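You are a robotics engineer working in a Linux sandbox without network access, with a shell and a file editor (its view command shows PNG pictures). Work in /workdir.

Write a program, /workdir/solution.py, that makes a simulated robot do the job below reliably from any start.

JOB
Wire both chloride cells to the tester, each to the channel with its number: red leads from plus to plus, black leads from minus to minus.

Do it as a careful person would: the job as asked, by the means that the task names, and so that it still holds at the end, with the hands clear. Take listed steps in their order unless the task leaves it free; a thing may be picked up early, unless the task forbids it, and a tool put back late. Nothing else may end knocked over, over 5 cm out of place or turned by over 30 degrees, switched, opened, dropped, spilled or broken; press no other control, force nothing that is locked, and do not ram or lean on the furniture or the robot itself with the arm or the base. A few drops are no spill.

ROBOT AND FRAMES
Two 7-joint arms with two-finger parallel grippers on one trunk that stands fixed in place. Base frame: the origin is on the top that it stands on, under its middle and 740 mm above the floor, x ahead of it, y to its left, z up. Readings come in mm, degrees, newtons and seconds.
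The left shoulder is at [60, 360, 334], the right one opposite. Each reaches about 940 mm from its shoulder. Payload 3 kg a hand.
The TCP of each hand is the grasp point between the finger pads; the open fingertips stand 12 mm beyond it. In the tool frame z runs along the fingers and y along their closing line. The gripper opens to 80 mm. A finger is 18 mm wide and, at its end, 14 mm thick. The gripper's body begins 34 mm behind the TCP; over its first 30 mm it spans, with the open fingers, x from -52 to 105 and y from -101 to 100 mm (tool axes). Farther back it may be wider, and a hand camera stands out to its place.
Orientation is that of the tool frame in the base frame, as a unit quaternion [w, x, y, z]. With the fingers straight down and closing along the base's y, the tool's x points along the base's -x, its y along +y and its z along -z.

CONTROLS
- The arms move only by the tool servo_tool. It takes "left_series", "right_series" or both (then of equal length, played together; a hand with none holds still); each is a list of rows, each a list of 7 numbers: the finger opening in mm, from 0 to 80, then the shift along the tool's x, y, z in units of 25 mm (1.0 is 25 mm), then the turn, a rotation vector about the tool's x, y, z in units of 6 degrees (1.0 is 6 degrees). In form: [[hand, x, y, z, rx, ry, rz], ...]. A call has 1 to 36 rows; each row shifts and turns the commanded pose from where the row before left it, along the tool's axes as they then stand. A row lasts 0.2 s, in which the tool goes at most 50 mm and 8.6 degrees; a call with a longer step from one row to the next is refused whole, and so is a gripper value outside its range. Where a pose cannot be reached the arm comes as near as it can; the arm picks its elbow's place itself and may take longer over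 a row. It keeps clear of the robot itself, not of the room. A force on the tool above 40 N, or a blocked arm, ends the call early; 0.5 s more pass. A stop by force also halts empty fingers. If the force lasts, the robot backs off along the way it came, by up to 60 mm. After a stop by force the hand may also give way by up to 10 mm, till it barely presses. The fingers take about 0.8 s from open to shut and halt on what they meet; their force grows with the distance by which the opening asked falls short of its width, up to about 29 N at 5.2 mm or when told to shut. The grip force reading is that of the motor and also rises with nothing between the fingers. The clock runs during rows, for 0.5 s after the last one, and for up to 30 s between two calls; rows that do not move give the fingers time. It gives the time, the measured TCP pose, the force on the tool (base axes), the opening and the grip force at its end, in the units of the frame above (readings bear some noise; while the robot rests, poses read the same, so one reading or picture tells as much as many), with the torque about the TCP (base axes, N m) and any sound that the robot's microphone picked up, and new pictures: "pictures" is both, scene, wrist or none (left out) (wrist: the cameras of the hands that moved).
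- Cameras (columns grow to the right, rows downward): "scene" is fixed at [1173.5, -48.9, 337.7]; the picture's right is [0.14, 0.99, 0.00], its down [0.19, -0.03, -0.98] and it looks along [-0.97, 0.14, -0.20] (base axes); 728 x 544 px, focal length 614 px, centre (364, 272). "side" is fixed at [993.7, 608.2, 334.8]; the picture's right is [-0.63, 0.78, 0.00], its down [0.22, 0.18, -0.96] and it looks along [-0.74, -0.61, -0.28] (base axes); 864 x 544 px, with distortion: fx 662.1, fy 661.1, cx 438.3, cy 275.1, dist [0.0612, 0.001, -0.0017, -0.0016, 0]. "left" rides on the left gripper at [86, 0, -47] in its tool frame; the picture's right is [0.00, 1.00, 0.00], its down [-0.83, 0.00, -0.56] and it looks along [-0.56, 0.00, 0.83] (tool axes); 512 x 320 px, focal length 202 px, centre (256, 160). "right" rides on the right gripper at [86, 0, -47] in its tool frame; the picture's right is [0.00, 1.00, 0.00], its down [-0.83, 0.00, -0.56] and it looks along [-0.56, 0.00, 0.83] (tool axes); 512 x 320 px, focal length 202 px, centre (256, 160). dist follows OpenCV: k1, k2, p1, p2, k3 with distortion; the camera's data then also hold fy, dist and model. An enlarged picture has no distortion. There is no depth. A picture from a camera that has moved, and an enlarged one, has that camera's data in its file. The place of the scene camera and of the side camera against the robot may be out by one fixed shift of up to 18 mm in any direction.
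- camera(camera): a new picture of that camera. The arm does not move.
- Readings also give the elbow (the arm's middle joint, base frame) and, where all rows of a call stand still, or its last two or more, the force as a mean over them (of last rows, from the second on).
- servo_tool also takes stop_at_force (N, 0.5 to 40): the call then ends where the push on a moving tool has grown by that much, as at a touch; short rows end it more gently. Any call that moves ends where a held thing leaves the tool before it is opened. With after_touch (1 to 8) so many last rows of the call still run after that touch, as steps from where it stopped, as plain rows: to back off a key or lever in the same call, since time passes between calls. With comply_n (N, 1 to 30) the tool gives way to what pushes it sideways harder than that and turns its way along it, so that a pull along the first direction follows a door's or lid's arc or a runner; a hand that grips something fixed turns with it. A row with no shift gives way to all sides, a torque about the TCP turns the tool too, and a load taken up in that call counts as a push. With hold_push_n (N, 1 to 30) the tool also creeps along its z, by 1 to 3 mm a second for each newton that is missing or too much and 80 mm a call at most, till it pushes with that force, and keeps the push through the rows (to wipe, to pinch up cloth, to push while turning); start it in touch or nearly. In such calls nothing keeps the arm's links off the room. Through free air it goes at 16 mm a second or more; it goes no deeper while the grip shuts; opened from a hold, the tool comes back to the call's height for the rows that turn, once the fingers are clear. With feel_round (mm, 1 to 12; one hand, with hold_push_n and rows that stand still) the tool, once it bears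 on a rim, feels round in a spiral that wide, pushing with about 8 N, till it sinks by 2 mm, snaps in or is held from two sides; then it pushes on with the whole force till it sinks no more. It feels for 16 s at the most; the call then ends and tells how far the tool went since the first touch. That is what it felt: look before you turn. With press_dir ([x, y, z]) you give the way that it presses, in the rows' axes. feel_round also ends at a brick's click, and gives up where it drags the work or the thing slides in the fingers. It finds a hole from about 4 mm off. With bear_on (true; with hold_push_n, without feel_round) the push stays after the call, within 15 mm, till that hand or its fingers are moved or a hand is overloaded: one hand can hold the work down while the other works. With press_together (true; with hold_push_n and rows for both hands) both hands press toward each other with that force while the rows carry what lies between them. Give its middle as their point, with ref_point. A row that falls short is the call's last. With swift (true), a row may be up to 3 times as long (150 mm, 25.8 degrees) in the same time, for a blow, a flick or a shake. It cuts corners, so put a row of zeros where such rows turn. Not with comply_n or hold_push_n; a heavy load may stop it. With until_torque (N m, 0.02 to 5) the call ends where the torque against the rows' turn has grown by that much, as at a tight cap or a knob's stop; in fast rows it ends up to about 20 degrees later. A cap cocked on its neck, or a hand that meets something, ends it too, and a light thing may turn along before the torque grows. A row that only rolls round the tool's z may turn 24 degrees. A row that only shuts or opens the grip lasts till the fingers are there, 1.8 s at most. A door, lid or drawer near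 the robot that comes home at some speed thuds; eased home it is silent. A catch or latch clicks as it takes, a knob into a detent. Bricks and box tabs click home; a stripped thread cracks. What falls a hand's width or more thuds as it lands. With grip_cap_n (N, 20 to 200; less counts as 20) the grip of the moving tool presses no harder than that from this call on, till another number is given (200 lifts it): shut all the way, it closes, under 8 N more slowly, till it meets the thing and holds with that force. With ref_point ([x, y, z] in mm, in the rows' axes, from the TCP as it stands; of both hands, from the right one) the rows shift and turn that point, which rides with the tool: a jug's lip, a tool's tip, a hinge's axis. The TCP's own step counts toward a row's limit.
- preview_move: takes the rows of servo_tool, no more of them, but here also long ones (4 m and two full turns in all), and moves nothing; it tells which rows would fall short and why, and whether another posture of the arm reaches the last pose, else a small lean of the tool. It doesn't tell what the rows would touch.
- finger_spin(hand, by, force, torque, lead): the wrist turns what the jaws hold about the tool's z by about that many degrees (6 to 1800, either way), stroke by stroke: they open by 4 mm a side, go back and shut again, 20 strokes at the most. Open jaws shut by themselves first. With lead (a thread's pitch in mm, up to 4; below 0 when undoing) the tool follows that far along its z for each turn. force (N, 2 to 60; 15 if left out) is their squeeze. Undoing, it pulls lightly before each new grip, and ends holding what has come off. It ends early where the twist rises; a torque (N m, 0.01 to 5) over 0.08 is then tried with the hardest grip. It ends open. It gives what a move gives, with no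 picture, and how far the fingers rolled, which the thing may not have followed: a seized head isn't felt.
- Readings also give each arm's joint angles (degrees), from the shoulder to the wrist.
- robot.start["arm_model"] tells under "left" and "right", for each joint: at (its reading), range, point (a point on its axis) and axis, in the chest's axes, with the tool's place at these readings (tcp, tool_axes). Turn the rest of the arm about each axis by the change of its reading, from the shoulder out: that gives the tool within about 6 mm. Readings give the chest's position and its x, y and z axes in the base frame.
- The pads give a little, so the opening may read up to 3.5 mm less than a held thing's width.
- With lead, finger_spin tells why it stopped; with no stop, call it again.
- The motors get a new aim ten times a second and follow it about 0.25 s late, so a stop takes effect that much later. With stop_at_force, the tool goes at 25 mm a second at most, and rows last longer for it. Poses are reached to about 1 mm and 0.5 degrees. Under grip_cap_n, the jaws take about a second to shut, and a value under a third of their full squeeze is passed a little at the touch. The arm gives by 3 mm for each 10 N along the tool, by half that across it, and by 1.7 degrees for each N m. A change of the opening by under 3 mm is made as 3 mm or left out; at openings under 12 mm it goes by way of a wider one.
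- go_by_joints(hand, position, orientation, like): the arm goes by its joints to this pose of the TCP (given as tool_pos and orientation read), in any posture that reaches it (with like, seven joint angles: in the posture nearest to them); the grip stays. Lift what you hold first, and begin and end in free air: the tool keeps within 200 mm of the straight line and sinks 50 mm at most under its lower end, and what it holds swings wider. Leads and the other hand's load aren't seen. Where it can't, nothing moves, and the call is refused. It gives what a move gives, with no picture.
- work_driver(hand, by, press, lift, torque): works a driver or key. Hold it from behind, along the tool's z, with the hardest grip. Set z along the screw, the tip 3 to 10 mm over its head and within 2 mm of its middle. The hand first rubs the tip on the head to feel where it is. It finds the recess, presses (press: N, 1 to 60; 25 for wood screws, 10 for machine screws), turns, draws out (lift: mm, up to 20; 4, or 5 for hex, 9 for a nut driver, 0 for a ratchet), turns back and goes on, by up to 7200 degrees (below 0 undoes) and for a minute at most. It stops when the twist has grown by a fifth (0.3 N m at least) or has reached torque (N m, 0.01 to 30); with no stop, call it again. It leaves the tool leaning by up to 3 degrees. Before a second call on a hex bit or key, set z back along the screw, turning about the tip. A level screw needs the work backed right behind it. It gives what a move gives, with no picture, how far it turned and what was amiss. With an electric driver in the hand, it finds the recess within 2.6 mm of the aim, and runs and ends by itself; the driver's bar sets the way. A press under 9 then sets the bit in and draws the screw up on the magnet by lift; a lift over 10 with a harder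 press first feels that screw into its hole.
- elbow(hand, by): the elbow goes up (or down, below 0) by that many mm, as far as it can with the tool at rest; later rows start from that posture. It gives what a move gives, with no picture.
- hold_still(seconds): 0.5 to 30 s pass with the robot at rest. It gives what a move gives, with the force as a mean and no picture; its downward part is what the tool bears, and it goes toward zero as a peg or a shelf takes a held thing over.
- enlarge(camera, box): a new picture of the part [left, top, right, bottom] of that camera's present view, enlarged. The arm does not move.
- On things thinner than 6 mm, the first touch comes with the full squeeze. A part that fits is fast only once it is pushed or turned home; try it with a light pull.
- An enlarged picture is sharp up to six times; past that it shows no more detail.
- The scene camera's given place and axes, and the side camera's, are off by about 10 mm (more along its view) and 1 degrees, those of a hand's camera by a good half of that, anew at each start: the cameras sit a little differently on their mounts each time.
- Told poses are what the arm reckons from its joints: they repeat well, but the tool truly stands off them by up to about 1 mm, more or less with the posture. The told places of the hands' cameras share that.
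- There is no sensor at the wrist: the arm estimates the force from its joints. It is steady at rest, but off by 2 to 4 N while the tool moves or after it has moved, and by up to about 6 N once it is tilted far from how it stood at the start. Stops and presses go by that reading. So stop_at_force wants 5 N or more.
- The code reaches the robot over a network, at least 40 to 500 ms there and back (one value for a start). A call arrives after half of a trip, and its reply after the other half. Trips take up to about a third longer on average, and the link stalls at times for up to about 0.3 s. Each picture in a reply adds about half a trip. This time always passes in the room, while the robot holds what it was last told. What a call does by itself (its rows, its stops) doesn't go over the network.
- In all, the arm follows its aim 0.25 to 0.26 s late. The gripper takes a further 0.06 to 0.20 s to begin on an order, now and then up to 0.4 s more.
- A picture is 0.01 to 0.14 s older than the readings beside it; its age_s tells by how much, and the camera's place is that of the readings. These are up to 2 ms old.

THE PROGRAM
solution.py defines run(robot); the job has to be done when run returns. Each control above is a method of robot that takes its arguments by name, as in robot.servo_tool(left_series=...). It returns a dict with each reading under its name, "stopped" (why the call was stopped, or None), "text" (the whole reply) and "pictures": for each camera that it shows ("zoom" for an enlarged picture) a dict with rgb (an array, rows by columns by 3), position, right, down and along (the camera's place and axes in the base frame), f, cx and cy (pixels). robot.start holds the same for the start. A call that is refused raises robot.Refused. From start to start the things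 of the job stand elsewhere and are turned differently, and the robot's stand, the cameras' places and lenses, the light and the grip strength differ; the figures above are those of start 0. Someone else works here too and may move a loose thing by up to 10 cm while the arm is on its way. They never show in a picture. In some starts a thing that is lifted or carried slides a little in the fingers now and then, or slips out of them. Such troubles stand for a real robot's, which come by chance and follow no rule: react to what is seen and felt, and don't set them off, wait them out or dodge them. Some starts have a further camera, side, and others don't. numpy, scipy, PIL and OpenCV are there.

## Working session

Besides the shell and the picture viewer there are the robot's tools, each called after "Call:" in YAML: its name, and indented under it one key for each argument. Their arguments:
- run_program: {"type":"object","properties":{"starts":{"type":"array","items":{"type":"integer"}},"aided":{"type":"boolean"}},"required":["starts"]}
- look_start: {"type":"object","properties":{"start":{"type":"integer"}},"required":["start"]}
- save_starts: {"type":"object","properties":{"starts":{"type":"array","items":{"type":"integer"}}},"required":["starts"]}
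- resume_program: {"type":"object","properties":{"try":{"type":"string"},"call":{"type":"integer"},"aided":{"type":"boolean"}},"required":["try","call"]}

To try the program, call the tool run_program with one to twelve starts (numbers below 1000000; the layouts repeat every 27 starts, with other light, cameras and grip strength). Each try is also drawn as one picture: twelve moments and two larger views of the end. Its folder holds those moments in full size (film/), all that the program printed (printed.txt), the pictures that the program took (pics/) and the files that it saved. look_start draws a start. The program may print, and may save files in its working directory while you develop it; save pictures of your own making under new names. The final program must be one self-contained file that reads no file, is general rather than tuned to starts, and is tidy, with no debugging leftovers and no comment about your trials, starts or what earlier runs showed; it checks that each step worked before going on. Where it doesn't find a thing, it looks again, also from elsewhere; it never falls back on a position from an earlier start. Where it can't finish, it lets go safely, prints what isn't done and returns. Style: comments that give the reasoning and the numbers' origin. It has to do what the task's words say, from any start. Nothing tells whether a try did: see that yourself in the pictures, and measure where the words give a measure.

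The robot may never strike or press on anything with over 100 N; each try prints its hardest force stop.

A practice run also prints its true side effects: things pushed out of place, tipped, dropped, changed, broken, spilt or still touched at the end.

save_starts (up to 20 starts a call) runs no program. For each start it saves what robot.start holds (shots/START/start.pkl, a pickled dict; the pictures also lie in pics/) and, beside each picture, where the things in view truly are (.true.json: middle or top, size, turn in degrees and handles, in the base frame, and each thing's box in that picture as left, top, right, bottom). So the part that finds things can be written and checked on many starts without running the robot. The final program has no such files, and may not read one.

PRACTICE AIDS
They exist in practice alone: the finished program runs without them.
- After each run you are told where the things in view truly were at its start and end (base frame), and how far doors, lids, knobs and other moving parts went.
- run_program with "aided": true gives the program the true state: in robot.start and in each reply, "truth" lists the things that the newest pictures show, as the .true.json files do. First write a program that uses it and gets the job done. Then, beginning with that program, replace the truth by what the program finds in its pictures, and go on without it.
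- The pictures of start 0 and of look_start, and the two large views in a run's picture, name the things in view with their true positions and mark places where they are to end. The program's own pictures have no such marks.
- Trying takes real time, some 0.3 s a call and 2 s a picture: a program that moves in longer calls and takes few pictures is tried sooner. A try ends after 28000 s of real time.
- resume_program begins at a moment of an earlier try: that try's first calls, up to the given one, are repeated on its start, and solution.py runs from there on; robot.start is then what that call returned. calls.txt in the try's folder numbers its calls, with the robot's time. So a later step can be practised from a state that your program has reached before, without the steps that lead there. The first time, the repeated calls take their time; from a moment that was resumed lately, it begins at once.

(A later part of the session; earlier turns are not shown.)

```bash
cd /workdir; cat src/f_job.py
```

```text
class Job(Station):
    """Wiring, plug by plug.  Each attempt starts from a fresh look at the bench."""

    def __init__(self, robot):
        super().__init__(robot)
        self.moved_by_us = {}    # for each cell, as (x, y, degrees)
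        self.before_touch = {}
        self.mistaken = []       # places where a close look showed no plug
        self.bad_grips = []      # poses in which a pinch failed
        self.lift_offs = 0

    # -- moving a cell

    def socket_room(self, cell, others=None):
        """The hand's least distance from the other housings while it plugs into this cell."""
        points, others = hand_points(GRIP_OPENING), others or self.obstacles(without=cell)
        return min(clearance(holding(Port("", cell, index).plug(gap)).place(points), others)
                   for gap in (-3, 20, 45) for index in (0, 1))

    def roomy_pose(self, cell):
        """The nearest pose of a cell that lets the hand, which is 204 mm wide, past the tester."""
        others = self.obstacles(without=cell)
        shell = np.vstack([surface(*box) for box in cell.blocks()])
        least = min(clearance(cell.place(shell), others) - 1, 5.0)
        changes = grid(np.arange(0, 101, 4), np.arange(-48, 49, 4), np.arange(-45, 46, 3))
        shares = np.c_[length(changes[:, :2]) / 50, np.abs(changes[:, 2]) / 30]     # of what may stay
        for change in changes[np.argsort(shares.max(1) + 0.2 * shares.sum(1))]:
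            if (self.socket_room(shifted(cell, change), others) > 11 and
                    all(clearance(shifted(cell, k * change).place(shell), others) > least for k in (0.3, 0.6, 1))):
                return shifted(cell, change)
        raise Trouble("no place for the cell leaves room for the hand")

    def touch(self, housing):
        """Call before pushing on a housing: its next measured move is then put down to us."""
        self.before_touch.setdefault(housing, Housing(housing.build, housing.pose))

    def measured(self, housing):
        if housing in self.before_touch and housing.build is CELL:
            change = change_between(self.before_touch.pop(housing), housing)
            self.moved_by_us[housing] = self.moved_by_us.get(housing, 0) + change

    def relocate(self, cell):
        """Measure a cell anew, and search for it if it is no longer where it was."""
        self.use(self.arm_for(*(holding(Port("", cell, index).plug(60)) for index in (0, 1))) or self.arm)
        if not self.face_view(cell):
            cell.pose = self.find_cell(np.sign(cell.pose[1] - self.tester.pose[1]))[0].pose
        self.measured(cell)

    def drag(self, cell, goal):
        """Slide a cell to a goal by the top front edge of its block nearer to the tester."""
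        self.touch(cell)
        side = CELL.sockets[int(cell.pose[1] < self.tester.pose[1])]
        start, end = (Pose(h.place([-1, side, CELL.height - 1]), h.yaw, 35.0) for h in (cell, goal))
        self.use(self.arm_for(start, end) or self.arm)
        arm = self.arm
        arm.opening = 62.0
        self.travel(start.backed(35))
        try:
            if arm.nudge(start.position - arm.pose.position, 5.0, force=10):
                raise Trouble("the fingers met the cell")
            arm.grip(0)
            if abs(arm.width - 45) > 5:
                raise Trouble("the fingers missed the cell's block")
            # Pushed this high up, a cell tips onto an edge and wedges; 3 mm of lift, which the
            # arm's give turns into 10 N, lets the edge under the hand run free.
            arm.move(*(pose.moved(3 * UP) for pose in [start, *start.steps_to(end, 4.0, 1.5)]), end)
        finally:
            if arm.opening == 0:         # the cell has gone as far as the hand
                held = Housing(CELL, [*arm.pose.position[:2], arm.pose.yaw])
                cell.pose = np.array([*held.place([1, -side, 0])[:2], held.yaw])
            arm.grip(62)
            arm.move(arm.pose.backed(45), step=15.0)
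            self.relocate(cell)

    def make_room(self, cell):
        for _ in range(4):
            if self.socket_room(cell) > 6:
                return
            self.relocate(cell)
            self.drag(cell, self.roomy_pose(cell))
        raise Trouble("the cell does not move clear of the tester")

    def displacement(self, cell):
        """Our move of a cell as a share of the 50 mm and 30 degrees that may stay."""
        change = self.moved_by_us.get(cell, np.zeros(3))
        return max(length(change[:2]) / 50, abs(change[2]) / 30)

    def put_back(self, cell):
        """Slide a cell back until it is well within what may stay; pictures err by 2 mm and 1 degree."""
        if self.displacement(cell) > 0.9:
            self.relocate(cell)
            self.drag(cell, shifted(cell, self.moved_by_us[cell] * (0.6 / self.displacement(cell) - 1)))
        if self.displacement(cell) > 0.9:
            raise Trouble("a cell is not back in its place")

    # -- finding a lead

    def lying(self, bench, colour):
        return [plug for plug in bench.plugs(colour) if all(length(plug.front - place) > 8 for place in self.mistaken)]

    def owner(self, plug):
        wires = [wire for wire in self.wires if wire.colour == plug.colour and not wire.done]
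        return min(wires, key=lambda wire: length(wire.spot - plug.front), default=None)

    def loose_ends(self, bench, wire):
        """The lying plugs on this map that belong to the wire's lead, or [] if that is in doubt."""
        wires = [w for w in self.wires if w.colour == wire.colour and not w.done]
        loose = self.lying(bench, wire.colour)[:6]
        owners = [None] * len(loose) + [w for w in wires for _ in w.seated]
        ends = loose + [port.plug() for w in wires for port in w.seated]
        leads = {}
        for pair in bench.pairs(ends):
            owner = next((owners[k] for k in pair if owners[k]), None)
            if owner is None:    # an untouched lead goes to the wire to which it lies nearer
                spot = np.mean([ends[k].front for k in pair], 0)
                owner = min((w for w in wires if not w.seated), key=lambda w: length(w.spot - spot), default=None)
            leads.setdefault(owner, pair)
        if wire in leads:
            return [loose[k] for k in leads[wire] if k < len(loose)]
        # Where the cord cannot be traced, the lead has the plugs that its twin leaves over.
        if len(bench.views) > 1 and all(w in leads for w in wires if w is not wire):
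            taken = [k for w in wires for k in leads.get(w, ())]
            return [plug for k, plug in enumerate(loose) if k not in taken and plug.score > CLEAR][:2 - len(wire.seated)]
        return []

    def whole_bench(self, offset=0.0):
        return self.map_bench(self.tester.pose[1] + offset + np.array([-330, -110, 110, 330]))

    def allot_leads(self):
        """Of the two leads of a colour, each goes to the wire on its side of the bench."""
        bench = self.whole_bench()
        for colour in COLOURS:
            wires = sorted((w for w in self.wires if w.colour == colour), key=lambda w: w.middle[1])
            plugs = bench.plugs(colour)[:6]
            spots = [np.mean([plugs[k].front for k in pair], 0) for pair in bench.pairs(plugs)[:2]]
            for k, wire in enumerate(wires):
                wire.spot = sorted(spots, key=lambda spot: spot[1])[k] if len(spots) == 2 else wire.middle

    def find_lead(self, wire):
        near = np.mean([wire.spot[1]] + [port.plug().front[1] for port in wire.seated])
        for look in (lambda: self.map_bench([near]), self.whole_bench, lambda: self.whole_bench(110.0)):
            bench = look()
            plugs = self.loose_ends(bench, wire)
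            if plugs:
                wire.spot = np.mean([plug.front for plug in plugs], 0)
                return bench, plugs
        self.mistaken.clear()
        self.reel_in(wire)
        raise Trouble(f"a {wire.colour} plug was not found")

    def in_the_way(self, bench, wire, plug, ends=()):
        """Another lead's plug that would be caught under this plug's cord once it is plugged in.

        ends are all loose plugs of the wire's lead.
        """
        port = wire.port_for(bench, plug)
        covered = [other for colour in COLOURS for other in self.lying(bench, colour) if other.score > CLEAR
                   and self.owner(other) not in (wire, None) and (wire if wire.seated else port).spares(other) < 0]
        crossings = [self.tangle(bench, end) for end in ends if end is not plug]
        return next(iter(covered + [c.upper for c in crossings if c and c.hooks(plug, port.plug().front)]), None)

    def askew(self, bench, wire, plug):
        """A lying plug's yaw, counted so that turning it back by as much leaves no curl in its cord.

        From the seated plug, the cord is to bend by half a turn toward the free port, so its
        middle runs within half a turn of that way.
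        """
        if not wire.seated or abs(plug.yaw) < 60:
            return plug.yaw
        due = bench.follow(plug)[1][0] - plug.yaw + (90 if wire.ports[0].seated else -90)
        return wrap(plug.yaw + due) - due

    # -- taking a plug

    def can_pinch(self, pose):
        fresh = all(length(pose.position - bad.position) > 6 or abs(pose.yaw - bad.yaw) > 12 for bad in self.bad_grips)
        return (fresh and abs(pose.yaw) < 100 and self.on_bench(pose.position, 12) and self.arm_for(pose) is not None
                and min(map(self.room, (pose, pose.backed(40), pose.raised_to(TRAVEL_Z)))) > 4)

    def plug_grip(self, bench, plug):
        """The best pose in which to take a plug for plugging, if the fingers fit round it.

        The flat pads turn a plug into line as they close, so the hand may come askew.
        """
        foreign = bench.foreign(plug)
        # A cord across the pin would be lifted and slide back onto the fingers.
        if bench.cover(foreign, plug.front, plug.yaw, (-PIN - 5, 8), (-12, 13)) > 25:
            return None
        for skew, back in itertools.product((0, 10, -10, 20, -20, 30, -30), GRIP_BACK + np.array([0, -3, 2])):
            pose = Pose.pinching(plug.at(back), plug.yaw + skew)
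            if bench.cover(foreign, plug.at(back), pose.yaw, *FOOTPRINT) < 20 and self.can_pinch(pose):
                return pose
        return None

    def tug_grip(self, bench, wire, plug, lifting=False):
        """Where to take a lead in order to move its plug.

        Near the plug is best, for there the stiff cord steers it, but never inside a loop,
        which would catch on the fingers.  To be lifted, the plug itself has to be taken,
        by its pin if another plug lies beside its body.
        """
        foreign, cord, askew = bench.foreign(plug), bench.follow(plug)[0][0], self.askew(bench, wire, plug)
        places = [(back, plug.at(back), plug.yaw) for back in (-22, -12, -2, 8, 18, 26)]
        places += [(BODY + BOOT + k * bench.STEP, np.array([*cord[k], 0]), yaw_of(cord[k + 1] - cord[k - 1]))
                   for k in range(2, 32, 2) if not lifting]
        grips, pull = [], 0.0
        for back, point, yaw in places:
            if back > 0:
                ways = [(point, skew, FOOTPRINT) for skew in (0, 15, -15, 30, -30)]
            else:
                ways = [(point + aside * heading(yaw + 90), 0, PIN_FOOTPRINT) for aside in (0, -2, 2) if lifting and back == -12]
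            looped = any(w.beyond_loop(point) < 10 for w in self.wires if w.done)
            for middle, skew, footprint in ways:
                cost = 3 * bench.cover(foreign, middle, yaw + skew, *footprint) + abs(back - 18) + 300 * looped + abs(skew) / 2
                for flip, lean in itertools.product((0, 180), (0.0, 20.0, LEAN)):
                    pose = Pose.pinching(middle, wrap(yaw + skew + flip), lean)
                    due = pose.yaw - skew - askew - wrap(yaw - plug.yaw)     # but the hand turns only so far
                    grip = Grip(pose, back, np.clip(due, -90, 90), pull, yaw)
                    grips.append((cost + abs(due - grip.yaw) / 4 + abs(lean - 20) / 4, grip))
            if not lifting and bench.cover(foreign, point, yaw, (-5, 6), (-12, 13)) > 15:
                pull = back + PIN + 20
        for _, grip in sorted(grips, key=lambda grip: grip[0]):
            if self.can_pinch(grip.pose):
                return grip
        self.bad_grips.clear()
        self.reel_in(wire)
        raise Trouble("the fingers fit nowhere near the plug")

    def pinch(self, pose, widths=(1, 25), opening=GRIP_OPENING):
        """Come down until the fingertips touch the bench, and close on something of these widths."""
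        arm = self.arm
        arm.opening = opening
        self.travel(pose.moved(12 * UP), step=25.0)
        touched = arm.nudge(pose.position - 6 * UP - arm.pose.position, 2.5, force=6)
        if touched and arm.pose.position[2] < pose.position[2] + 3:
            arm.grip(0)
            if widths[0] < arm.width < widths[1]:
                return
        self.bad_grips.append(pose)
        self.let_go()
        raise Trouble("the fingers did not get hold of the lead")

    def let_go(self):
        """Open and draw back along the fingers, so that a cord that lies on them slides off."""
        self.arm.grip(GRIP_OPENING)
        self.arm.move(self.arm.pose.backed(40), step=10.0)

    def free_place(self, bench, wire, near, grip, penalty=lambda front: 0.0):
        """The hand's pose for laying a plug, facing the housings, in a clear place close to near.

        Costs count in mm of distance from there.
        """
        places, ink = [], sum(bench.ink.values()) + 0.3 * (1 - bench.seen)
        loops = [w for w in self.wires if (w.seated or w.clearings) and w is not wire]
        for x, y in grid(np.arange(340, 540, 14), near[1] + np.arange(-224, 225, 14)):
            plug = Plug(wire.colour, np.array([x, y, BODY_RADIUS]), 0.0)
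            span = max([length(port.plug().at(BODY + BOOT) - plug.at(BODY + BOOT)) for port in wire.seated], default=0)
            # The cord needs 90 mm for its two bends.
            if span < CORD - 90 and self.on_bench(plug.at(max(grip.back, BODY)), 30) and penalty(plug.front) < np.inf:
                # When let go, a plug springs up to 25 mm aside.
                trapped = sum(max(25 - loop.spares(plug), 0) for loop in loops)
                cost = bench.cover(ink, plug.front, 0, (-20, 60), (-36, 37)) / 2 + length(plug.front[:2] - near[:2])
                places.append((cost + 10 * trapped + penalty(plug.front), plug))
        for _, plug in sorted(places, key=lambda place: place[0]):
            pose = Pose.pinching(plug.at(grip.back), grip.yaw, grip.pose.lean)
            if min(self.room(holding(plug)), self.room(pose)) > 25 and self.arm.spare_reach(pose) > 0:
                wire.spot = plug.front
                return pose
        raise Trouble("there is no free place for a plug")

    def set_down(self, pose):
        """Lay what the fingers hold on the bench, drawing it out straight, and let go."""
< truncated lines 275-319 >
...im[1], plug.front[1] - 300, plug.front[1] + 300)])
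        goal = self.free_place(bench, wire, near, grip, penalty)
        self.pinch(grip.pose)
        self.draw(grip.pull * heading(grip.along))
        self.set_down(goal)

    def draw(self, pull):
        """Draw what the fingers hold along the bench, as far as the hand has room."""
        shares = [k for k in (1.0, 0.7, 0.4) if self.can_pinch(self.arm.pose.moved(k * pull))]
        if shares and pull.any():
            self.arm.nudge(shares[0] * pull + 5 * UP, 6.0, force=SNAG)

    def reel_in(self, wire):
        """Draw an end that is hidden or out of reach into the open by its cord, traced from the seated end.

        The cord is laid where it is to run later, so the loose end trails toward its port.
        """
        for seated in (port.plug() for port in wire.seated):
            cord, side = self.map_bench([seated.front[1]]).follow(seated)[0][0], 1 if wire.ports[0].seated else -1
            for k in (31, 27, 23):       # it reaches the bench after about 110 mm
                yaw = yaw_of(cord[k + 1] - cord[k - 1])
                pose = Pose.pinching(cord[k], wrap(2 * yaw) / 2, 20.0)
                # Bent by 70 degrees, a cord's ends are 0.85 of its length apart, after its sag.
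                place = seated.at(BODY + BOOT) + 0.85 * k * BenchMap.STEP * heading(seated.yaw + 25 * side)
                goal = Pose.pinching(place, np.clip(pose.yaw + seated.yaw + 70 * side - yaw, -90, 90), 20.0)
                if self.can_pinch(pose) and self.arm_for(pose, goal):
                    self.use(self.arm_for(pose, goal))
                    self.pinch(pose)
                    return self.set_down(goal)
        return None

    def hover_look(self, bench, plug):
        """A close look on the way to a plug, which may have been moved meanwhile.

        Returns the plug, and whether it shows clearly enough to take it for plugging.
        """
        arm = self.arm
        arm.opening = 80.0
        poses = [Pose.pinching(plug.at(GRIP_BACK), share * np.clip(plug.yaw, -60, 60), lean).moved(lift * UP)
                 for lift, lean in ((75, LEAN), (130, 30.0), (190, 30.0)) for share in (1, 0.5, 0)]
        pose = next((p for p in poses if self.room(p, arm.opening) > 10 and arm.spare_reach(p) > 0), None)
        if pose is None:
            return plug, False
        self.travel(pose)
        view = arm.look(plug.at(BODY / 2), 1.6)
        bench.add(view, self.hidden())
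        for seen in bench.plugs(plug.colour):
            if length(seen.at(BODY / 2) - plug.at(BODY / 2)) < 15:
                fitted = fit_plug(view, seen, 4)
                return fitted or seen, bool(fitted) or seen.score > 0.9
        # From here a hanging cord may hide it, but then two thirds of its place show ink.
        if plug.score > 0.9 and bench.cover(sum(bench.ink.values()), plug.front, plug.yaw, (0, 30), (-5, 6)) > 220:
            return plug, False
        self.mistaken.append(plug.front)
        raise Trouble("the plug is not where it was seen")

    # -- plugging in

    def follow_housing(self, housing):
        """Fit a housing to a picture from here."""
        view = self.arm.look()
        fitted = fit_housing(view, housing, 8) or fit_housing(view, housing, 24)
        if fitted is None:
            raise Trouble("a housing is not where it was seen")
        housing.pose = fitted.pose
        self.measured(housing)

    def line_up(self, port, front):
        """Hold the pin 4 mm before a socket, going by close pictures of socket and plug.

        front tells where the plug's front should lie in the tool frame; the measured place
        is returned with the hand's pose for it.
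        """
        arm = self.arm
        self.travel(carrying(port.plug(PIN + 42), front).raised_to(TRAVEL_Z), step=20.0, ceiling=TRAVEL_Z)
        self.follow_housing(port.housing)
        if port.housing is not self.tester and self.socket_room(port.housing) < 3:
            raise Trouble("the hand no longer fits before the cell")
        arm.move(carrying(port.plug(PIN + 8), front), step=10.0, force=SNAG)
        held = Plug(port.plug().colour, arm.pose.place(front), arm.pose.yaw)
        seen = fit_held(arm.look(held.at(8), 3.0), held) if arm.width > 9 else None
        if seen is None or length(seen - held.front) > 7:
            raise Trouble("the plug has slipped in the fingers")
        return front + (seen - held.front) @ arm.axes

    def depth(self, port, front):
        """How far the pin of the held plug is in a socket."""
        return PIN - port.housing.local(self.arm.pose.place(front))[0]

    def find_hole(self, port, front):
        """Feel for the hole with a light push; a hard one beside it would tilt the plug."""
        arm, out = self.arm, heading(port.housing.yaw)
        for aside, up in SEARCH:
            start = carrying(port.plug(PIN + 4), front).moved(aside * heading(port.housing.yaw + 90) + up * UP)
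            arm.settle(start)
            # A stop relaxes the arm, so a pin that only rubbed in the hole goes on at a second push.
            for _ in range(2):
                arm.nudge((self.depth(port, front) - 12) * out, 2.0, force=8)
                if not 1.5 < self.depth(port, front) < 8:
                    break
            if self.depth(port, front) > 4.5:
                return
            arm.move(start, step=5.0)
        raise Trouble("the pin does not find the hole")

    def push_home(self, port, front):
        """Push the held plug, twisting it to and fro under the load; tells whether it snapped in.

        The socket's spring takes 12 N.  Friction on the pin can double that, but vanishes
        along the pin while it turns, which keeps the push below the 18 N that slide a cell.
        """
        arm, out = self.arm, heading(port.housing.yaw)
        for level in (12.0, 14.0, 16.0, 18.0):
            for _ in range(5):
                missing = level - arm.read("contact_force") @ out
                if missing < 1 or self.depth(port, front) > PIN + 3:
                    break
                # Arm and pads give 1 mm to 2 N, and the leaning hand rises by a sixth of that.
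                arm.nudge(min(missing / 2, 4.0) * (-out - UP / 6), 2.0)
                if arm.heard("snap"):
                    return True
            arm.twist(out, front, TWIST)
            if arm.heard("snap"):
                return True
        return False

    def draw_out(self, port, front):
        """Pull the held plug out of its socket if that takes less force than drags a cell along."""
        out = heading(port.housing.yaw)
        for _ in range(4):
            if not self.arm.nudge((self.depth(port, front) + 10) * out, 3.0, force=9):
                return True
            self.arm.twist(out, front, TWIST)
        return False

    def lay_back(self, bench, wire, port):
        """Put the plug in the hand on the bench, where it will settle for a new grip."""
        arm = self.arm
        arm.nudge(25 * heading(arm.pose.yaw), 4.0, force=SNAG)
        wire.spot = port.plug(110).front
        try:
            place = self.free_place(bench, wire, wire.spot, Grip(arm.pose, GRIP_BACK))
        except Trouble:
            place = Pose.pinching(arm.pose.position + 40 * heading(arm.pose.yaw), arm.pose.yaw)
        self.set_down(place)

    def insert(self, bench, wire, port, front):
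        """Put the plug in the hand into a port, or else lay it back on the bench."""
        try:
            front = self.line_up(port, front)
            self.touch(port.housing)
            self.find_hole(port, front)
            # From 11 mm on a pin stays in when let go, and goes home from a new grip.
            if not self.push_home(port, front) and self.depth(port, front) < 11 and self.draw_out(port, front):
                raise Trouble("the pin jams in the socket's mouth")
        except Trouble:
            self.lay_back(bench, wire, port)
            raise
        port.seated = True
        self.let_go()

    def inspect(self, port):
        """How far the plug in a socket stands proud, or None if there is none."""
        pose = holding(port.plug(PIN + 42)).raised_to(TRAVEL_Z + 10)
        self.use(self.arm_for(pose) or self.arm)
        self.arm.opening = GRIP_OPENING
        self.travel(pose)
        self.follow_housing(port.housing)
        return gap_at(self.arm.look(port.plug().at(20), 3.0), port.plug())

    def push_again(self, port, gap):
        """Take a plug that stands proud where it is: the socket has set it straight."""
        arm, pose = self.arm, holding(port.plug(gap))
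        self.touch(port.housing)
        self.travel(pose.moved(20 * UP), step=20.0)
        try:
            if arm.nudge(pose.position - arm.pose.position, 3.0, force=10):
                raise Trouble("the fingers met something at the socket")
            arm.settle(pose)
            arm.grip(0)
            if arm.width < PLUG_WIDTHS[0]:
                port.seated = False
                raise Trouble(f"there is no plug at {port.name}")
            self.push_home(port, (port.plug(gap).front - arm.pose.position) @ arm.axes)
        finally:
            self.let_go()

    def confirm(self, port):
        """See that a plug is home, and push it home if it is not."""
        for _ in range(4):
            gap = self.inspect(port)
            if gap is not None and gap < PROUD:
                return
            # Where the picture shows no plug, the fingers tell if there really is none.
            self.push_again(port, gap or 0.0)
        raise Trouble(f"the plug at {port.name} does not go home")

    def plug_in(self, bench, wire, plug):
        """One attempt at a plug, or else at laying it out for the next attempt."""
        port = wire.port_for(bench, plug)
        arm = self.arm_for(taking(plug), holding(port.plug()), holding(port.plug(PIN + 42)))
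        self.use(arm or self.arm_for(taking(plug)) or self.arm)
        plug, clear = self.hover_look(bench, plug)
        crossing = self.tangle(bench, plug)
        if crossing and crossing.hooks(plug, port.plug().front):
            return self.lift_off(bench, crossing)
        pose = self.plug_grip(bench, plug) if clear and arm and abs(self.askew(bench, wire, plug)) < 180 else None
        if pose is None or arm.spare_reach(pose) < -10:
            return self.tug(bench, wire, plug)
        self.pinch(pose, PLUG_WIDTHS)
        tips = pose.place([-9.0, 0, 12])
        front = tips + BODY_RADIUS * UP - length(tips[:2] - plug.front[:2]) * heading(pose.yaw)
        self.insert(bench, wire, port, (front - arm.pose.position) @ arm.axes)
        self.confirm(port)

    # -- the whole job

    @staticmethod
    def attempt(tries, step, *arguments):
        """Take a step, again after each trouble; tells whether it worked in the end."""
        for _ in range(tries):
            try:
                step(*arguments)
                return True
            except Trouble as trouble:
                print(f"{step.__name__}: {trouble}")
        return False

    def choose(self, bench, wire, plugs, urgent):
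        """Which of a lead's two loose plugs goes in first; urgent is one that is in the way, if any."""
        def drawbacks(plug, left):
            port, crossing = wire.port_for(bench, plug), self.tangle(bench, plug)
            others = [w for w in self.wires if w is not wire]
            return (self.in_the_way(bench, wire, plug, plugs) is not None,
                    self.plug_grip(bench, plug) is None or bool(crossing and crossing.hooks(plug, port.plug().front)),
                    urgent is not None and length(left.front - urgent.front) < length(plug.front - urgent.front),
                    # The plug left lying should be clear of the other cords' places, and it is
                    # disturbed least if the two end about 150 mm apart.
                    any(place.spares(left) < 0 for w in others for place in ([w] if w.seated else w.ports)),
                    abs(length(port.plug().front - left.front) - 150))

        return min(zip(plugs, plugs[::-1]), key=lambda pair: drawbacks(*pair))[0] if len(plugs) == 2 else plugs[0]

    def advance(self, wire, urgent=None):
        """One step toward connecting a wire.

        A cord that is plugged in hangs in the air.  A plug taken from under it would hook it
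        over the fingers, so what it will cover is first plugged in or moved.
        """
        self.make_room(wire.cell)
        bench, plugs = self.find_lead(wire)
        for crossing in (self.tangle(bench, plug) for plug in plugs):
            if crossing and crossing.linked:     # any pull would draw their plugs together
                return self.lift_off(bench, crossing)
        plug = self.choose(bench, wire, plugs, urgent)
        blocker = self.in_the_way(bench, wire, plug, plugs) if wire.clearings < 6 else None
        if blocker is None:
            return self.plug_in(bench, wire, plug)
        wire.clearings += 1
        other = self.owner(blocker)
        if urgent is None and self.in_the_way(bench, other, blocker) is None:
            return self.advance(other, blocker)
        self.use(self.arm_for(taking(blocker)) or self.arm)
        self.tug(bench, other, self.hover_look(bench, blocker)[0])

    def connect(self, wire):
        """Both plugs of a wire, beginning with a look at its cell, which may have been moved."""
        self.relocate(wire.cell)
        for _ in range(8):
            if not wire.done:
                self.advance(wire)
        if not wire.done:
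            raise Trouble(f"the {wire.colour} lead does not come to lie well")

    def work(self):
        """Returns what is left undone."""
        if not (self.attempt(3, self.survey) and self.attempt(3, self.allot_leads)):
            return ["all four leads"]
        side = self.arm.side
        for _ in range(3):
            for wire in sorted(self.wires, key=lambda w: -side * w.middle[1]):
                self.attempt(6, self.connect, wire)
            # Later work may have tugged at a plug that was home.
            unsure = [port for wire in sorted(self.wires, key=lambda w: side * w.middle[1]) for port in wire.seated
                      if not self.attempt(1, self.confirm, port)]
            if not unsure and all(wire.done for wire in self.wires):
                break
        undone = [f"the plug at {port.name}" for port in self.ports if not port.seated or port in unsure]
        return undone + ["putting a cell back" for cell in self.cells if not self.attempt(3, self.put_back, cell)]

    def withdraw(self):
        """Every step lets go by itself, so the hand at work only has to leave."""
        if not self.attempt(2, self.park):
            self.arm.move(self.arm.pose.raised_to(self.arm.parking.position[2]), step=10.0)


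def run(robot):
    job = Job(robot)
    undone = job.work()
    job.attempt(1, job.withdraw)
    print("Not done: " + ", ".join(undone) if undone else "Both cells are wired to their channels.")
```

```bash
cd /workdir; sed -n 268,325p src/f_job.py
```

```text
            if min(self.room(holding(plug)), self.room(pose)) > 25 and self.arm.spare_reach(pose) > 0:
                wire.spot = plug.front
                return pose
        raise Trouble("there is no free place for a plug")

    def set_down(self, pose):
        """Lay what the fingers hold on the bench, drawing it out straight, and let go."""
        arm = self.arm
        try:
            self.travel(pose.moved([-15, 0, 18]), step=20.0, ceiling=TRAVEL_Z)
            arm.nudge(pose.position + 2 * UP - arm.pose.position, 3.0, force=6)
        except Trouble:
            arm.nudge((pose.position[2] + 2 - arm.pose.position[2]) * UP, 3.0, force=6)
            raise
        finally:
            self.let_go()

    def tangle(self, bench, plug):
        """The plug's first crossing, unless so many were undone that the pictures must have misled."""
        crossing = bench.crossing(plug) if self.lift_offs < 8 else None
        return crossing if crossing and self.owner(crossing.upper) else None

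    def lift_off(self, bench, crossing):
        """Undo a crossing by carrying the upper plug over the lower one.

        Cords that are hooked together follow any pull, so this is the only way to part them.
        """
        def penalty(front):      # carried far, its cord would sweep the lower plug along
            beyond = -150 < crossing.bearing(front) < -20
            return 30 * max(length(front - crossing.lower.front) - 70, 0) if beyond else np.inf

        self.lift_offs += 1
        wire = self.owner(crossing.upper)
        self.use(self.arm_for(taking(crossing.upper)) or self.arm)
        grip = self.tug_grip(bench, wire, self.hover_look(bench, crossing.upper)[0], lifting=True)
        self.use(self.arm_for(grip.pose))
        goal = self.free_place(bench, wire, crossing.lower.front, grip, penalty)
        self.pinch(grip.pose, opening=PIN_OPENING if grip.back < 0 else GRIP_OPENING)
        self.set_down(goal)

    def tug(self, bench, wire, plug):
        """Move a plug that is covered, askew, hemmed in or in the way to where it can be taken."""
        def penalty(front):      # it stays 50 mm to its own side of the lead's other plug
            return sum(30 * max(50 - (front - twin)[1] * np.sign((plug.front - twin)[1]), 0) for twin in twins)

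        twins = [other.front for other in self.loose_ends(bench, wire) if length(other.at(15) - plug.at(15)) > 15]
        aim, crossing = wire.port_for(bench, plug).plug().front, self.tangle(bench, plug)
        if crossing and crossing.hooks(plug, aim):
            return self.lift_off(bench, crossing)
        grip = self.tug_grip(bench, wire, plug)
        self.use(self.arm_for(grip.pose))
        near = np.array([np.clip(plug.front[0], 420, 470), np.clip(aim[1], plug.front[1] - 300, plug.front[1] + 300)])
        goal = self.free_place(bench, wire, near, grip, penalty)
        self.pinch(grip.pose)
        self.draw(grip.pull * heading(grip.along))
        self.set_down(goal)

    def draw(self, pull):
```

```bash
cd /workdir; cat src/e_station.py
```

```text
# ----------------------------------------------------------------------------------- job

GRIP_BACK = 24.0             # the fingertips take a plug's body this far behind its front
GRIP_OPENING = 24.0          # 5 mm of play on either side of a plug
PIN_OPENING = 12.0           # 4 mm on either side of a pin
PLUG_WIDTHS = (10.4, 13.6)   # the opening on a plug: its 13 mm, less the give of the pads
TWIST = 4.0                  # of a plug in its socket; that swings the hand's body by 6 mm
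FOOTPRINT = (-17, 15), (-27, 28)             # of the open fingers up to a plug's height: along, across
PIN_FOOTPRINT = (-10, 11), (-20, 21)         # the same at a pin
SNAG = 9.0                   # a carried lead may pull this hard; 10 N across a plug swing its cell round
PROUD = 1.8                  # a plug that has not snapped in stands 3.5 mm out; pictures err by 1 mm
# Offsets (sideways, up) at which to feel for a hole: a honeycomb whose cells the hole covers.
SEARCH = ((0, 0), (-1.7, -1), (1.7, 1), (1.7, -1), (-1.7, 1), (0, -2), (0, 2))


@dataclass(eq=False)
class Port:
    """A socket that is to get a plug."""
    name: str
    housing: Housing
    index: int
    seated: bool = False

    def plug(self, gap=0.0):
        """A plug in line with the socket, its body's front so far from the face."""
        front = self.housing.socket(self.index) + gap * heading(self.housing.yaw)
        return Plug(COLOURS[self.index % 2], front, self.housing.yaw)

    def spares(self, plug):
        """By how much a cord that hangs from here, 130 mm far, misses a lying plug and the fingers."""
        out, aside, _ = self.housing.local(plug.at(BODY / 2)) - self.housing.local(self.plug().front)
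        return np.hypot(max(out - 130, 0), aside) - 32


@dataclass(eq=False)
class Wire:
    """A connection to make: its two ports, in the order of their y, and where its lead lay."""
    colour: str
    ports: list
    spot: np.ndarray = None
    clearings: int = 0       # how often other plugs were taken out of its way

    @property
    def seated(self):
        return [port for port in self.ports if port.seated]

    @property
    def middle(self):
        return np.mean([port.plug(100).front for port in self.ports], 0)

    @property
    def done(self):
        return len(self.seated) == 2

    @property
    def cell(self):
        return next(port.housing for port in self.ports if port.housing.build is CELL)

    def port_for(self, bench, plug):
        """The end from which the cord's middle runs toward +y is the first, so that it gets no curl."""
        free = [port for port in self.ports if not port.seated]
        return free[0] if len(free) == 1 or bench.follow(plug)[1][0] > 0 else free[1]

    def beyond_loop(self, point):
        """How far a point lies outside the loop in which the cord lies once both plugs are in.

        The stiff cord forms two legs and a half circle, and loses 7 mm by sagging to the bench.
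        """
        first, second = (port.plug().at(BODY + BOOT) for port in self.ports)
        axes = turn("z", self.cell.yaw / 2)
        radius = abs((second - first) @ axes[:, 1]) / 2
        out, aside, _ = (point - (first + second) / 2) @ axes
        return np.hypot(max(out - (CORD - np.pi * radius) / 2 + 7, 0), aside) - radius

    def spares(self, plug):
        """By how much the loop misses a lying plug and the fingers that come to take it."""
        return min(self.beyond_loop(plug.at(-PIN)) - 20, self.beyond_loop(plug.at(GRIP_BACK)) - 38)


@dataclass
class Grip:
    """A way to take a lead in order to move its plug."""
    pose: Pose
    back: float              # along the lead from the plug's front; below 0 on the pin
    yaw: float = 0.0         # the hand's yaw for laying it down
    pull: float = 0.0        # by which the plug comes out from under the cords on it
    along: float = 0.0       # the lead's yaw there


def holding(plug):
    """The hand's pose when it holds a plug that is placed like this."""
    return Pose.pinching(plug.at(GRIP_BACK), plug.yaw).moved(UP * (plug.front[2] - BODY_RADIUS))


def taking(plug):
    """Roughly the pose for taking a lying plug, to choose the arm by."""
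    return holding(Plug(plug.colour, plug.front, np.clip(plug.yaw, -60, 60)))


def carrying(plug, front):
    """The same for a plug whose front is known to lie here in the tool frame."""
    pose = Pose(plug.front, plug.yaw)
    return pose.moved(-pose.axes @ front)


def shifted(cell, change):
    """A cell with its middle shifted and turned by (x, y, degrees)."""
    yaw = cell.yaw + change[2]
    return Housing(CELL, [*(cell.middle + CELL.depth / 2 * heading(yaw))[:2] + change[:2], yaw])


def change_between(before, after):
    return np.array([*(after.middle - before.middle)[:2], after.yaw - before.yaw])


class Station:
    """What stands on the bench, and how the arms get about between it."""

    def __init__(self, robot):
        self.arms = [Arm(robot, "right", -1), Arm(robot, "left", 1)]
        self.arm = None      # the one at work; the other is parked
        self.tester = None
        self.cells = []
        self.wires = []

    @property
    def housings(self):
        return [h for h in (self.tester, *self.cells) if h is not None]

    @property
    def ports(self):
        return [port for wire in self.wires for port in wire.ports]

    def obstacles(self, without=None):
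        found = []
        for housing in self.housings:
            sides = [housing.build.sockets[p.index] for p in self.ports if p.housing is housing and p.seated]
            plugs = [([0, s - 8, SOCKET_Z - 7], [BODY + 5, s + 8, SOCKET_Z + 7]) for s in sides]
            if housing is not without:
                found.append((housing, np.array(housing.blocks() + plugs, float)))
        return found

    def on_bench(self, point, margin):
        out, aside, _ = self.tester.local(point)
        return out < BENCH[0] - margin and abs(aside) < BENCH[1] - margin

    def room(self, pose, opening=GRIP_OPENING, without=None):
        return clearance(pose.place(hand_points(opening)), self.obstacles(without))

    def use(self, arm):
        if self.arm is not arm:
            self.park()
            self.arm = arm

    def park(self):
        if self.arm is not None:
            self.travel(self.arm.parking)
            self.arm = None

    def arm_for(self, *poses):
        """The arm at work if it reaches all these poses with some to spare, else the better one."""
        spare = {arm: min(arm.spare_reach(pose) for pose in poses) for arm in self.arms}
        best = max(self.arms, key=lambda arm: min(spare[arm], 60) + 45 * (arm is self.arm and spare[arm] > 0))
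        return best if spare[best] > -10 else None

    def travel(self, goal, step=40.0, ceiling=260.0):
        """Go to a pose above the leads, straight if that is clear, else further out or higher up."""
        arm = self.arm
        start, goal_above = arm.pose.raised_to(TRAVEL_Z), goal.raised_to(TRAVEL_Z)
        opening = max(arm.opening, arm.width)
        needed = min(12.0, self.room(start, opening) - 1, self.room(goal_above, opening) - 1)
        for out, height in itertools.product((0, 30, 60, 100, 140), (TRAVEL_Z, ceiling)):
            middle = [p.moved(out * heading(0)).raised_to(height) for p in (start, goal_above)]
            for way in ([goal_above], [middle[0], goal_above], [middle[1], goal_above], [*middle, goal_above]):
                poses = [p for a, b in zip([start, *way], way) for p in a.steps_to(b, 15.0)]
                if all(self.room(p, opening) >= needed and arm.spare_reach(p) > -15 for p in poses):
                    return arm.move(start, *way, goal, step=step, force=SNAG if arm.opening == 0 else None)
        raise Trouble("there is no clear way for the hand")

    def search(self, stations):
        """Look at the row of housings from these places along the bench, one after the other."""
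        for y in stations:
            pose = Pose.with_camera_at([455, y, 275], 0, 58)
            if self.arm.spare_reach(pose) > 0:
                self.travel(pose)
                view = self.arm.look()
                yield view, [housing for _, housing in find_housings(view)]

    def calibrate_camera(self):
        """Four pictures of the tester, turned toward this arm as far as its reach demands."""
        arm, tester = self.arm, self.tester
        for shift in np.linspace(0, 1, 5) * arm.side:
            aim = tester.place([0, 60 * shift, 65])
            poses = [Pose.with_camera_at(aim + out * heading(yaw) + up * UP, yaw, lean)
                     for out, up, bearing, lean in ((155, 205, 30 * arm.side, 55), (150, 205, 0, 60),
                                                    (155, 205, -30 * arm.side, 55), (85, 215, 0, 36))
                     for yaw in [tester.yaw + bearing + 25 * shift]]
            if min(map(arm.spare_reach, poses)) > 10:
                break
        views = []
        for pose in poses:
            self.travel(pose)
            views.append(arm.look(tester.place([0, 0, 65]), 1.5))
        arm.mount, fitted = calibrate(views, tester)
        tester.pose = fitted.pose
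        return views

    def face_view(self, housing):
        """A close picture of a cell's face, to which its pose is fitted."""
        for swing in (0, 20, -20, 40, -40):
            yaw = housing.yaw + swing
            pose = Pose.with_camera_at(housing.place([0, 0, 240]) + 130 * heading(yaw), yaw, 58)
            if self.arm.spare_reach(pose) > 0 and self.room(pose, self.arm.opening) > 15:
                self.travel(pose)
                view = self.arm.look(housing.place([0, 0, 80]), 1.8)
                fitted = fit_housing(view, housing, 12)
                if fitted:
                    housing.pose = fitted.pose
                    return view
        return None

    def find_cell(self, side):
        """The cell on this side of the tester and a close picture of it."""
        middle = self.tester.pose[1]
        # With the hand's room between them, a cell's middle is about 260 mm from the tester's.
        for _, housings in self.search(middle + side * np.array([260, 340, 180, 440])):
            for cell in housings:
                if cell.build is CELL and side * (cell.pose[1] - middle) > TESTER.half_width:
                    view = self.face_view(cell)
                    if view:
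                        return cell, view
        raise Trouble("a cell was not found")

    def find_tester(self):
        for arm in self.arms:
            self.use(arm)
            for _, housings in self.search(arm.side * np.array([60, 220, -80, 380])):
                for housing in housings:
                    if housing.build is TESTER:
                        self.tester = housing
                        try:
                            return self.calibrate_camera()
                        except Trouble:
                            self.tester = None
        raise Trouble("the tester was not found")

    def survey(self):
        """Calibrate both cameras, find the housings and read which cell belongs to which channel."""
        self.arm, self.tester, self.cells = None, None, []
        for arm in sorted(self.arms, key=lambda a: -a.side * a.pose.position[1]):
            arm.move(arm.pose.raised_to(arm.parking.position[2]), arm.parking)
        views = self.find_tester()
        cell_twos, first = {}, self.arm
        for arm in sorted(self.arms, key=lambda a: a is not first):
            if arm is not first:
                self.use(arm)
                views += self.calibrate_camera()
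            cell, view = self.find_cell(arm.side)
            self.cells.append(cell)
            cell_twos[cell] = sum(looks_like_two(view, cell, side) for side in (-1, 1))
        channel_twos = {side: sum(looks_like_two(view, self.tester, side) for view in views) for side in (-1, 1)}
        for number, cell, side in zip((1, 2), sorted(cell_twos, key=cell_twos.get), sorted(channel_twos, key=channel_twos.get)):
            for index, (colour, pole) in enumerate(zip(COLOURS, ("minus", "plus"))):
                ports = [Port(f"cell {number} {pole}", cell, index),
                         Port(f"channel {number} {pole}", self.tester, index + 1 + side)]
                self.wires.append(Wire(colour, sorted(ports, key=lambda port: port.plug().front[1])))

    def hidden(self):
        """What hides the bench in a picture: housings, seated plugs and the fingers."""
        return self.arm.finger_shadows() + [housing.place(corners(low - 2, high + 2))
                                            for housing, boxes in self.obstacles() for low, high in boxes]

    def map_bench(self, stations):
        """From straight above, with the fingers beyond the bench's edge as far as the reach allows."""
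        bench = BenchMap()
        for y in sorted(stations, key=lambda y: abs(y - self.arm.pose.position[1]) if self.arm else y):
            poses = [Pose.with_camera_at([x, y, 330], 0, lean) for x, lean in ((520, 36), (490, 30), (460, 24))]
            arm = self.arm_for(poses[-1])
            if arm:
                self.use(arm)
                arm.opening = 80.0
                self.travel(next((p for p in poses if arm.spare_reach(p) > 0), poses[-1]))
                bench.add(arm.look(np.array([430, y, 0.0]), 1.3), self.hidden())
        return bench
```

```bash
cd /workdir; for s in 58 85 110 82 90; do echo == $s; grep -E "inspect|push_home" runs/026_start$s/log.txt | grep -e '->' | cut -c1-150; done
```

```text
== 58
 117.7 c69 v24 push_home [channel 1 minus, [13.9  0.8 22.8]] -> True
 122.5 c74 v26 inspect [channel 1 minus] -> 0.8
 156.8 c93 v30 push_home [cell 1 minus, [14.1 -0.  23.2]] -> True
 161.4 c98 v32 inspect [cell 1 minus] -> 0.5
 207.0 c118 v37 push_home [cell 1 plus, [14.3  0.2 23.4]] -> True
 211.9 c123 v39 inspect [cell 1 plus] -> -0.5
 393.2 c227 v70 push_home [channel 2 plus, [13.6  0.4 22.9]] -> True
 398.1 c232 v72 inspect [channel 2 plus] -> -0.8
 473.8 c263 v78 push_home [cell 2 minus, [13.7  0.6 22.4]] -> True
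 478.4 c268 v80 inspect [cell 2 minus] -> -0.2
 563.2 c312 v90 push_home [channel 1 plus, [14.6  1.  23.3]] -> True
 568.0 c317 v92 inspect [channel 1 plus] -> 0.8
 606.4 c335 v96 push_home [channel 2 minus, [14.3 -0.  23.3]] -> True
 611.2 c340 v98 inspect [channel 2 minus] -> -0.5
 647.8 c360 v103 push_home [cell 2 plus, [13.   0.4 22.2]] -> True
 652.4 c365 v105 inspect [cell 2 plus] -> -0.2
 655.3 c368 v107 inspect [channel 2 plus] -> -0.8
 658.1 c371 v109 inspect [cell 2 plus] -> -0.2
 661.4 c374 v111 inspect [channel 2 minus] -> -0.2
 664.1 c377 v113 inspect [cell 2 minus] -> -0.2
 667.9 c380 v115 inspect [cell 1 plus] -> -0.8
 670.3 c383 v117 inspect [channel 1 plus] -> 0.5
 673.1 c386 v119 inspect [cell 1 minus] -> 0.5
 675.7 c389 v121 inspect [channel 1 minus] -> 0.8
== 85
 127.2 c70 v24 push_home [channel 1 minus, [14.4  1.  23.8]] -> True
 131.8 c75 v26 inspect [channel 1 minus] -> -1.0
 168.8 c95 v30 push_home [cell 1 minus, [13.6  1.2 23.1]] -> True
 173.8 c100 v32 inspect [cell 1 minus] -> -1.0
 219.7 c121 v37 push_home [cell 1 plus, [13.9  1.3 23.2]] -> True
 224.7 c126 v39 inspect [cell 1 plus] -> 0.0
 427.0 c240 v72 push_home [channel 2 plus, [13.1  0.9 22.8]] -> True
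 432.1 c245 v74 inspect [channel 2 plus] -> -1.0
 512.6 c275 v80 push_home [cell 2 minus, [13.4  1.1 23. ]] -> True
 517.6 c280 v82 inspect [cell 2 minus] -> -1.0
 596.8 c317 v91 push_home [channel 1 plus, [13.4  1.4 22.6]] -> True
 601.7 c322 v93 inspect [channel 1 plus] -> -1.0
 637.0 c340 v97 push_home [channel 2 minus, [12.6  1.  22.2]] -> True
 642.1 c345 v99 inspect [channel 2 minus] -> 0.5
 682.9 c367 v104 push_home [cell 2 plus, [13.2  1.  22.9]] -> True
 688.2 c372 v106 inspect [cell 2 plus] -> -0.8
 691.5 c375 v108 inspect [channel 2 plus] -> -0.8
 694.6 c378 v110 inspect [cell 2 plus] -> -1.0
 698.1 c381 v112 inspect [channel 2 minus] -> 0.5
 701.2 c384 v114 inspect [cell 2 minus] -> -1.0
 705.5 c387 v116 inspect [cell 1 plus] -> 0.0
 708.2 c390 v118 inspect [channel 1 plus] -> -1.0
 711.3 c393 v120 inspect [cell 1 minus] -> -0.8
 714.2 c396 v122 inspect [channel 1 minus] -> -1.0
== 110
  93.5 c57 v22 push_home [cell 1 minus, [13.6 -1.2 22.8]] -> True
  97.9 c62 v24 inspect [cell 1 minus] -> -0.8
 168.9 c95 v32 push_home [cell 1 plus, [13.4 -1.5 22.9]] -> True
 173.5 c100 v34 inspect [cell 1 plus] -> 0.2
 208.8 c117 v38 push_home [channel 1 minus, [13.8 -1.4 23.2]] -> True
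 213.2 c122 v40 inspect [channel 1 minus] -> 0.8
 276.1 c157 v48 push_home [cell 2 minus, [13.9 -1.2 23.4]] -> True
 280.5 c162 v50 inspect [cell 2 minus] -> -0.5
 357.1 c199 v59 push_home [channel 2 minus, [13.  -1.1 22.6]] -> True
 361.5 c204 v61 inspect [channel 2 minus] -> -0.8
 417.3 c230 v65 push_home [channel 1 plus, [14.7 -0.9 23.9]] -> True
 421.7 c235 v67 inspect [channel 1 plus] -> -0.8
 470.1 c258 v73 push_home [cell 2 plus, [13.8 -1.4 22.6]] -> True
 474.9 c263 v75 inspect [cell 2 plus] -> -1.5
 513.8 c282 v79 push_home [channel 2 plus, [13.1 -1.2 22.1]] -> True
 518.1 c287 v81 inspect [channel 2 plus] -> -1.2
 519.7 c290 v83 inspect [channel 2 plus] -> -1.2
 522.0 c293 v85 inspect [cell 2 plus] -> -1.2
 524.7 c296 v87 inspect [channel 2 minus] -> -1.2
 526.9 c299 v89 inspect [cell 2 minus] -> -1.5
 533.4 c303 v91 inspect [cell 1 plus] -> 0.2
 535.7 c306 v93 inspect [channel 1 plus] -> -0.5
 538.5 c309 v95 inspect [cell 1 minus] -> -0.8
 541.0 c312 v97 inspect [channel 1 minus] -> 0.8
== 82
 122.7 c67 v24 push_home [cell 1 minus, [13.2 -0.3 22.5]] -> True
 127.4 c72 v26 inspect [cell 1 minus] -> 0.2
 173.4 c94 v31 push_home [cell 1 plus, [13.  -0.8 22.1]] -> True
 178.3 c99 v33 inspect [cell 1 plus] -> -0.8
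 249.4 c133 v40 push_home [channel 1 minus, [13.7 -0.4 22.9]] -> True
 253.9 c138 v42 inspect [channel 1 minus] -> -0.8
 292.4 c159 v47 push_home [channel 1 plus, [13.7 -0.6 23. ]] -> True
 297.1 c164 v49 inspect [channel 1 plus] -> 0.8
 358.1 c197 v56 push_home [channel 2 minus, [14.5 -0.2 23.4]] -> True
 362.6 c202 v58 inspect [channel 2 minus] -> -1.2
 406.9 c222 v63 push_home [cell 2 plus, [13.7 -0.6 22.5]] -> True
 411.6 c227 v65 inspect [cell 2 plus] -> -0.8
 570.4 c293 v80 push_home [cell 2 minus, [13.6 -0.7 22.5]] -> True
 574.9 c298 v82 inspect [cell 2 minus] -> -0.5
 613.3 c319 v87 push_home [channel 2 plus, [12.8 -0.6 22.2]] -> True
 617.8 c324 v89 inspect [channel 2 plus] -> -0.8
 619.6 c327 v91 inspect [channel 2 plus] -> -0.8
 622.1 c330 v93 inspect [cell 2 plus] -> -0.8
 625.0 c333 v95 inspect [channel 2 minus] -> -1.2
 627.5 c336 v97 inspect [cell 2 minus] -> -0.8
 632.7 c339 v99 inspect [cell 1 plus] -> -1.5
 635.4 c342 v101 inspect [channel 1 plus] -> 0.5
 638.5 c345 v103 inspect [cell 1 minus] -> -0.2
 641.4 c348 v105 inspect [channel 1 minus] -> -1.2
== 90
 132.3 c71 v24 push_home [cell 1 minus, [14.2 -2.1 23.3]] -> True
 137.6 c76 v26 inspect [cell 1 minus] -> -0.8
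 179.8 c95 v30 push_home [channel 1 minus, [14.1 -1.7 23.1]] -> True
 184.8 c100 v32 inspect [channel 1 minus] -> -0.8
 251.0 c130 v39 push_home [cell 1 plus, [14.  -1.7 22.9]] -> True
 255.8 c135 v41 inspect [cell 1 plus] -> -1.0
 333.6 c170 v48 push_home [channel 1 plus, [14.7 -1.6 23.6]] -> True
 338.9 c175 v50 inspect [channel 1 plus] -> -0.8
 391.3 c198 v55 push_home [channel 2 minus, [13.4 -0.4 23.1]] -> True
 396.4 c203 v57 inspect [channel 2 minus] -> -0.8
 435.4 c222 v61 push_home [cell 2 minus, [13.1 -0.1 22.8]] -> True
 440.5 c227 v63 inspect [cell 2 minus] -> 0.2
 484.4 c248 v68 push_home [cell 2 plus, [13.3 -0.2 22.9]] -> True
 489.2 c253 v70 inspect [cell 2 plus] -> 0.0
 535.4 c274 v74 push_home [channel 2 plus, [13.8 -0.5 23.6]] -> True
 540.4 c279 v76 inspect [channel 2 plus] -> 0.5
 542.6 c282 v78 inspect [channel 2 plus] -> 0.5
 545.5 c285 v80 inspect [cell 2 plus] -> 0.2
 548.9 c288 v82 inspect [channel 2 minus] -> -0.8
 551.7 c291 v84 inspect [cell 2 minus] -> 0.0
 556.1 c294 v86 inspect [cell 1 plus] -> -1.0
 559.0 c297 v88 inspect [channel 1 plus] -> -1.0
 567.1 c301 v90 inspect [cell 1 minus] -> -0.8
 571.0 c304 v92 inspect [channel 1 minus] -> -0.8
```

```bash
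cd /workdir; cat tmp/ll.sh; tmp/ll.sh 026_start58 108 123 220; echo; tmp/ll.sh 026_start58 385 398 220; echo; tmp/ll.sh 026_start85 630 642 220
```

```text
#!/bin/bash
awk -v a=${2:-0} -v b=${3:-99999} '$1>=a && $1<=b' runs/$1/log.txt | sed -e 's/stopped in row \([0-9]*\) ([a-z]* hand): the force on the tool/STOP\1/' -e 's/changed by as much.*//' -e 's/(the readings.*//' | cut -c1-${4:-170}
 109.7 c65 v24      r nudge<find_hole 9 [ 347.9 -249.5   53.8] y0.0 l39.8 w11.8 F [ 2.3  2.2 -2.1]  
 109.7 c65 v24 find_hole [channel 1 minus, [13.9  0.8 22.8]] -> None
 111.0 c66 v24      r nudge<push_home 3 [ 347.1 -249.5   54. ] y0.0 l39.5 w11.8 F [ 7.6  2.1 -1.7]  
 112.1 c67 v24      r nudge<push_home 2 [ 345.9 -249.6   54.2] y0.0 l39.3 w11.8 F [10.9  0.6 -2.8]  
 113.0 c68 v24      r nudge<push_home 1 [ 345.9 -249.6   54.2] y0.0 l39.3 w11.8 F [11.   0.6 -3. ]  
 117.7 c69 v24      r twist<push_home 20 [ 342.4 -249.3   53.4] y-0.1 l39.8 w11.8 F [ 3.8  1.8 -0.6]  snap
 117.7 c69 v24 push_home [channel 1 minus, [13.9  0.8 22.8]] -> True
 119.6 c70 v24      r grip<let_go<insert 3 [ 342.4 -249.3   53.4] y-0.1 l39.8 w23.9 F [-0.3  0.5 -1.6]  
 121.2 c71 v24      r move<let_go<insert 4 [ 366.1 -249.6   84. ] y-0.1 l39.8 w23.9 F [-0.1  0.6 -0.7]  
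 122.5 c72 v24      r move<travel<inspect 3 [ 401.  -249.7   83.6] y0.4 l40.2 w23.9 F [ 0.2  1.6 -1.6]  
 122.5 c73 v25 follow_housing [H[ 315.7 -150.3    0.2]] -> None
 122.5 c74 v26 inspect [channel 1 minus] -> 0.8
 122.5 c74 v26 confirm [channel 1 minus] -> None

 387.4 c225 v70      r twist<push_home 20 [345.7 -51.2  54. ] y0.3 l39.5 w11.8 F [7.7 0.3 0. ]  
 388.5 c226 v70      r nudge<push_home 2 [345.5 -51.3  54.3] y0.1 l39.2 w11.8 F [16.7 -1.4 -3.4]  
 393.2 c227 v70      r twist<push_home 20 [341.4 -51.1  53. ] y0.2 l39.7 w11.8 F [ 4.3 -0.7 -1. ]  snap
 393.2 c227 v70 push_home [channel 2 plus, [13.6  0.4 22.9]] -> True
 395.3 c228 v70      r grip<let_go<insert 3 [341.4 -51.2  52.9] y0.1 l39.8 w23.9 F [-0.1  0.8 -2.3]  
 396.8 c229 v70      r move<let_go<insert 4 [364.7 -50.7  83.5] y0.1 l39.8 w23.9 F [ 0.   0.8 -1.6]  

 630.4 c337 v97      r nudge<push_home 2 [ 343.5 -112.6   54.2] y0.0 l39.7 w11.5 F [ 9.1 -2.2  0. ]  
 631.3 c338 v97      r nudge<push_home 1 [ 343.  -112.6   54.2] y0.0 l39.6 w11.5 F [10.7 -1.6  2.8]  
 632.2 c339 v97      r nudge<push_home 1 [ 342.8 -112.7   54.3] y-0.1 l39.4 w11.5 F [12.8 -0.9 -0.9]  
 637.0 c340 v97      r twist<push_home 20 [ 339.9 -112.4   53.7] y0.1 l39.6 w11.5 F [ 4.7 -0.7  1.8]  snap
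 637.0 c340 v97 push_home [channel 2 minus, [12.6  1.  22.2]] -> True
 639.2 c341 v97      r grip<let_go<insert 3 [ 339.9 -112.4   53.5] y0.1 l39.8 w24.5 F [-0.5 -1.4  0.3]  
 640.7 c342 v97      r move<let_go<insert 4 [ 363.7 -112.5   83.1] y0.1 l39.8 w24.5 F [ 0.  -1.9 -0.3]  
```

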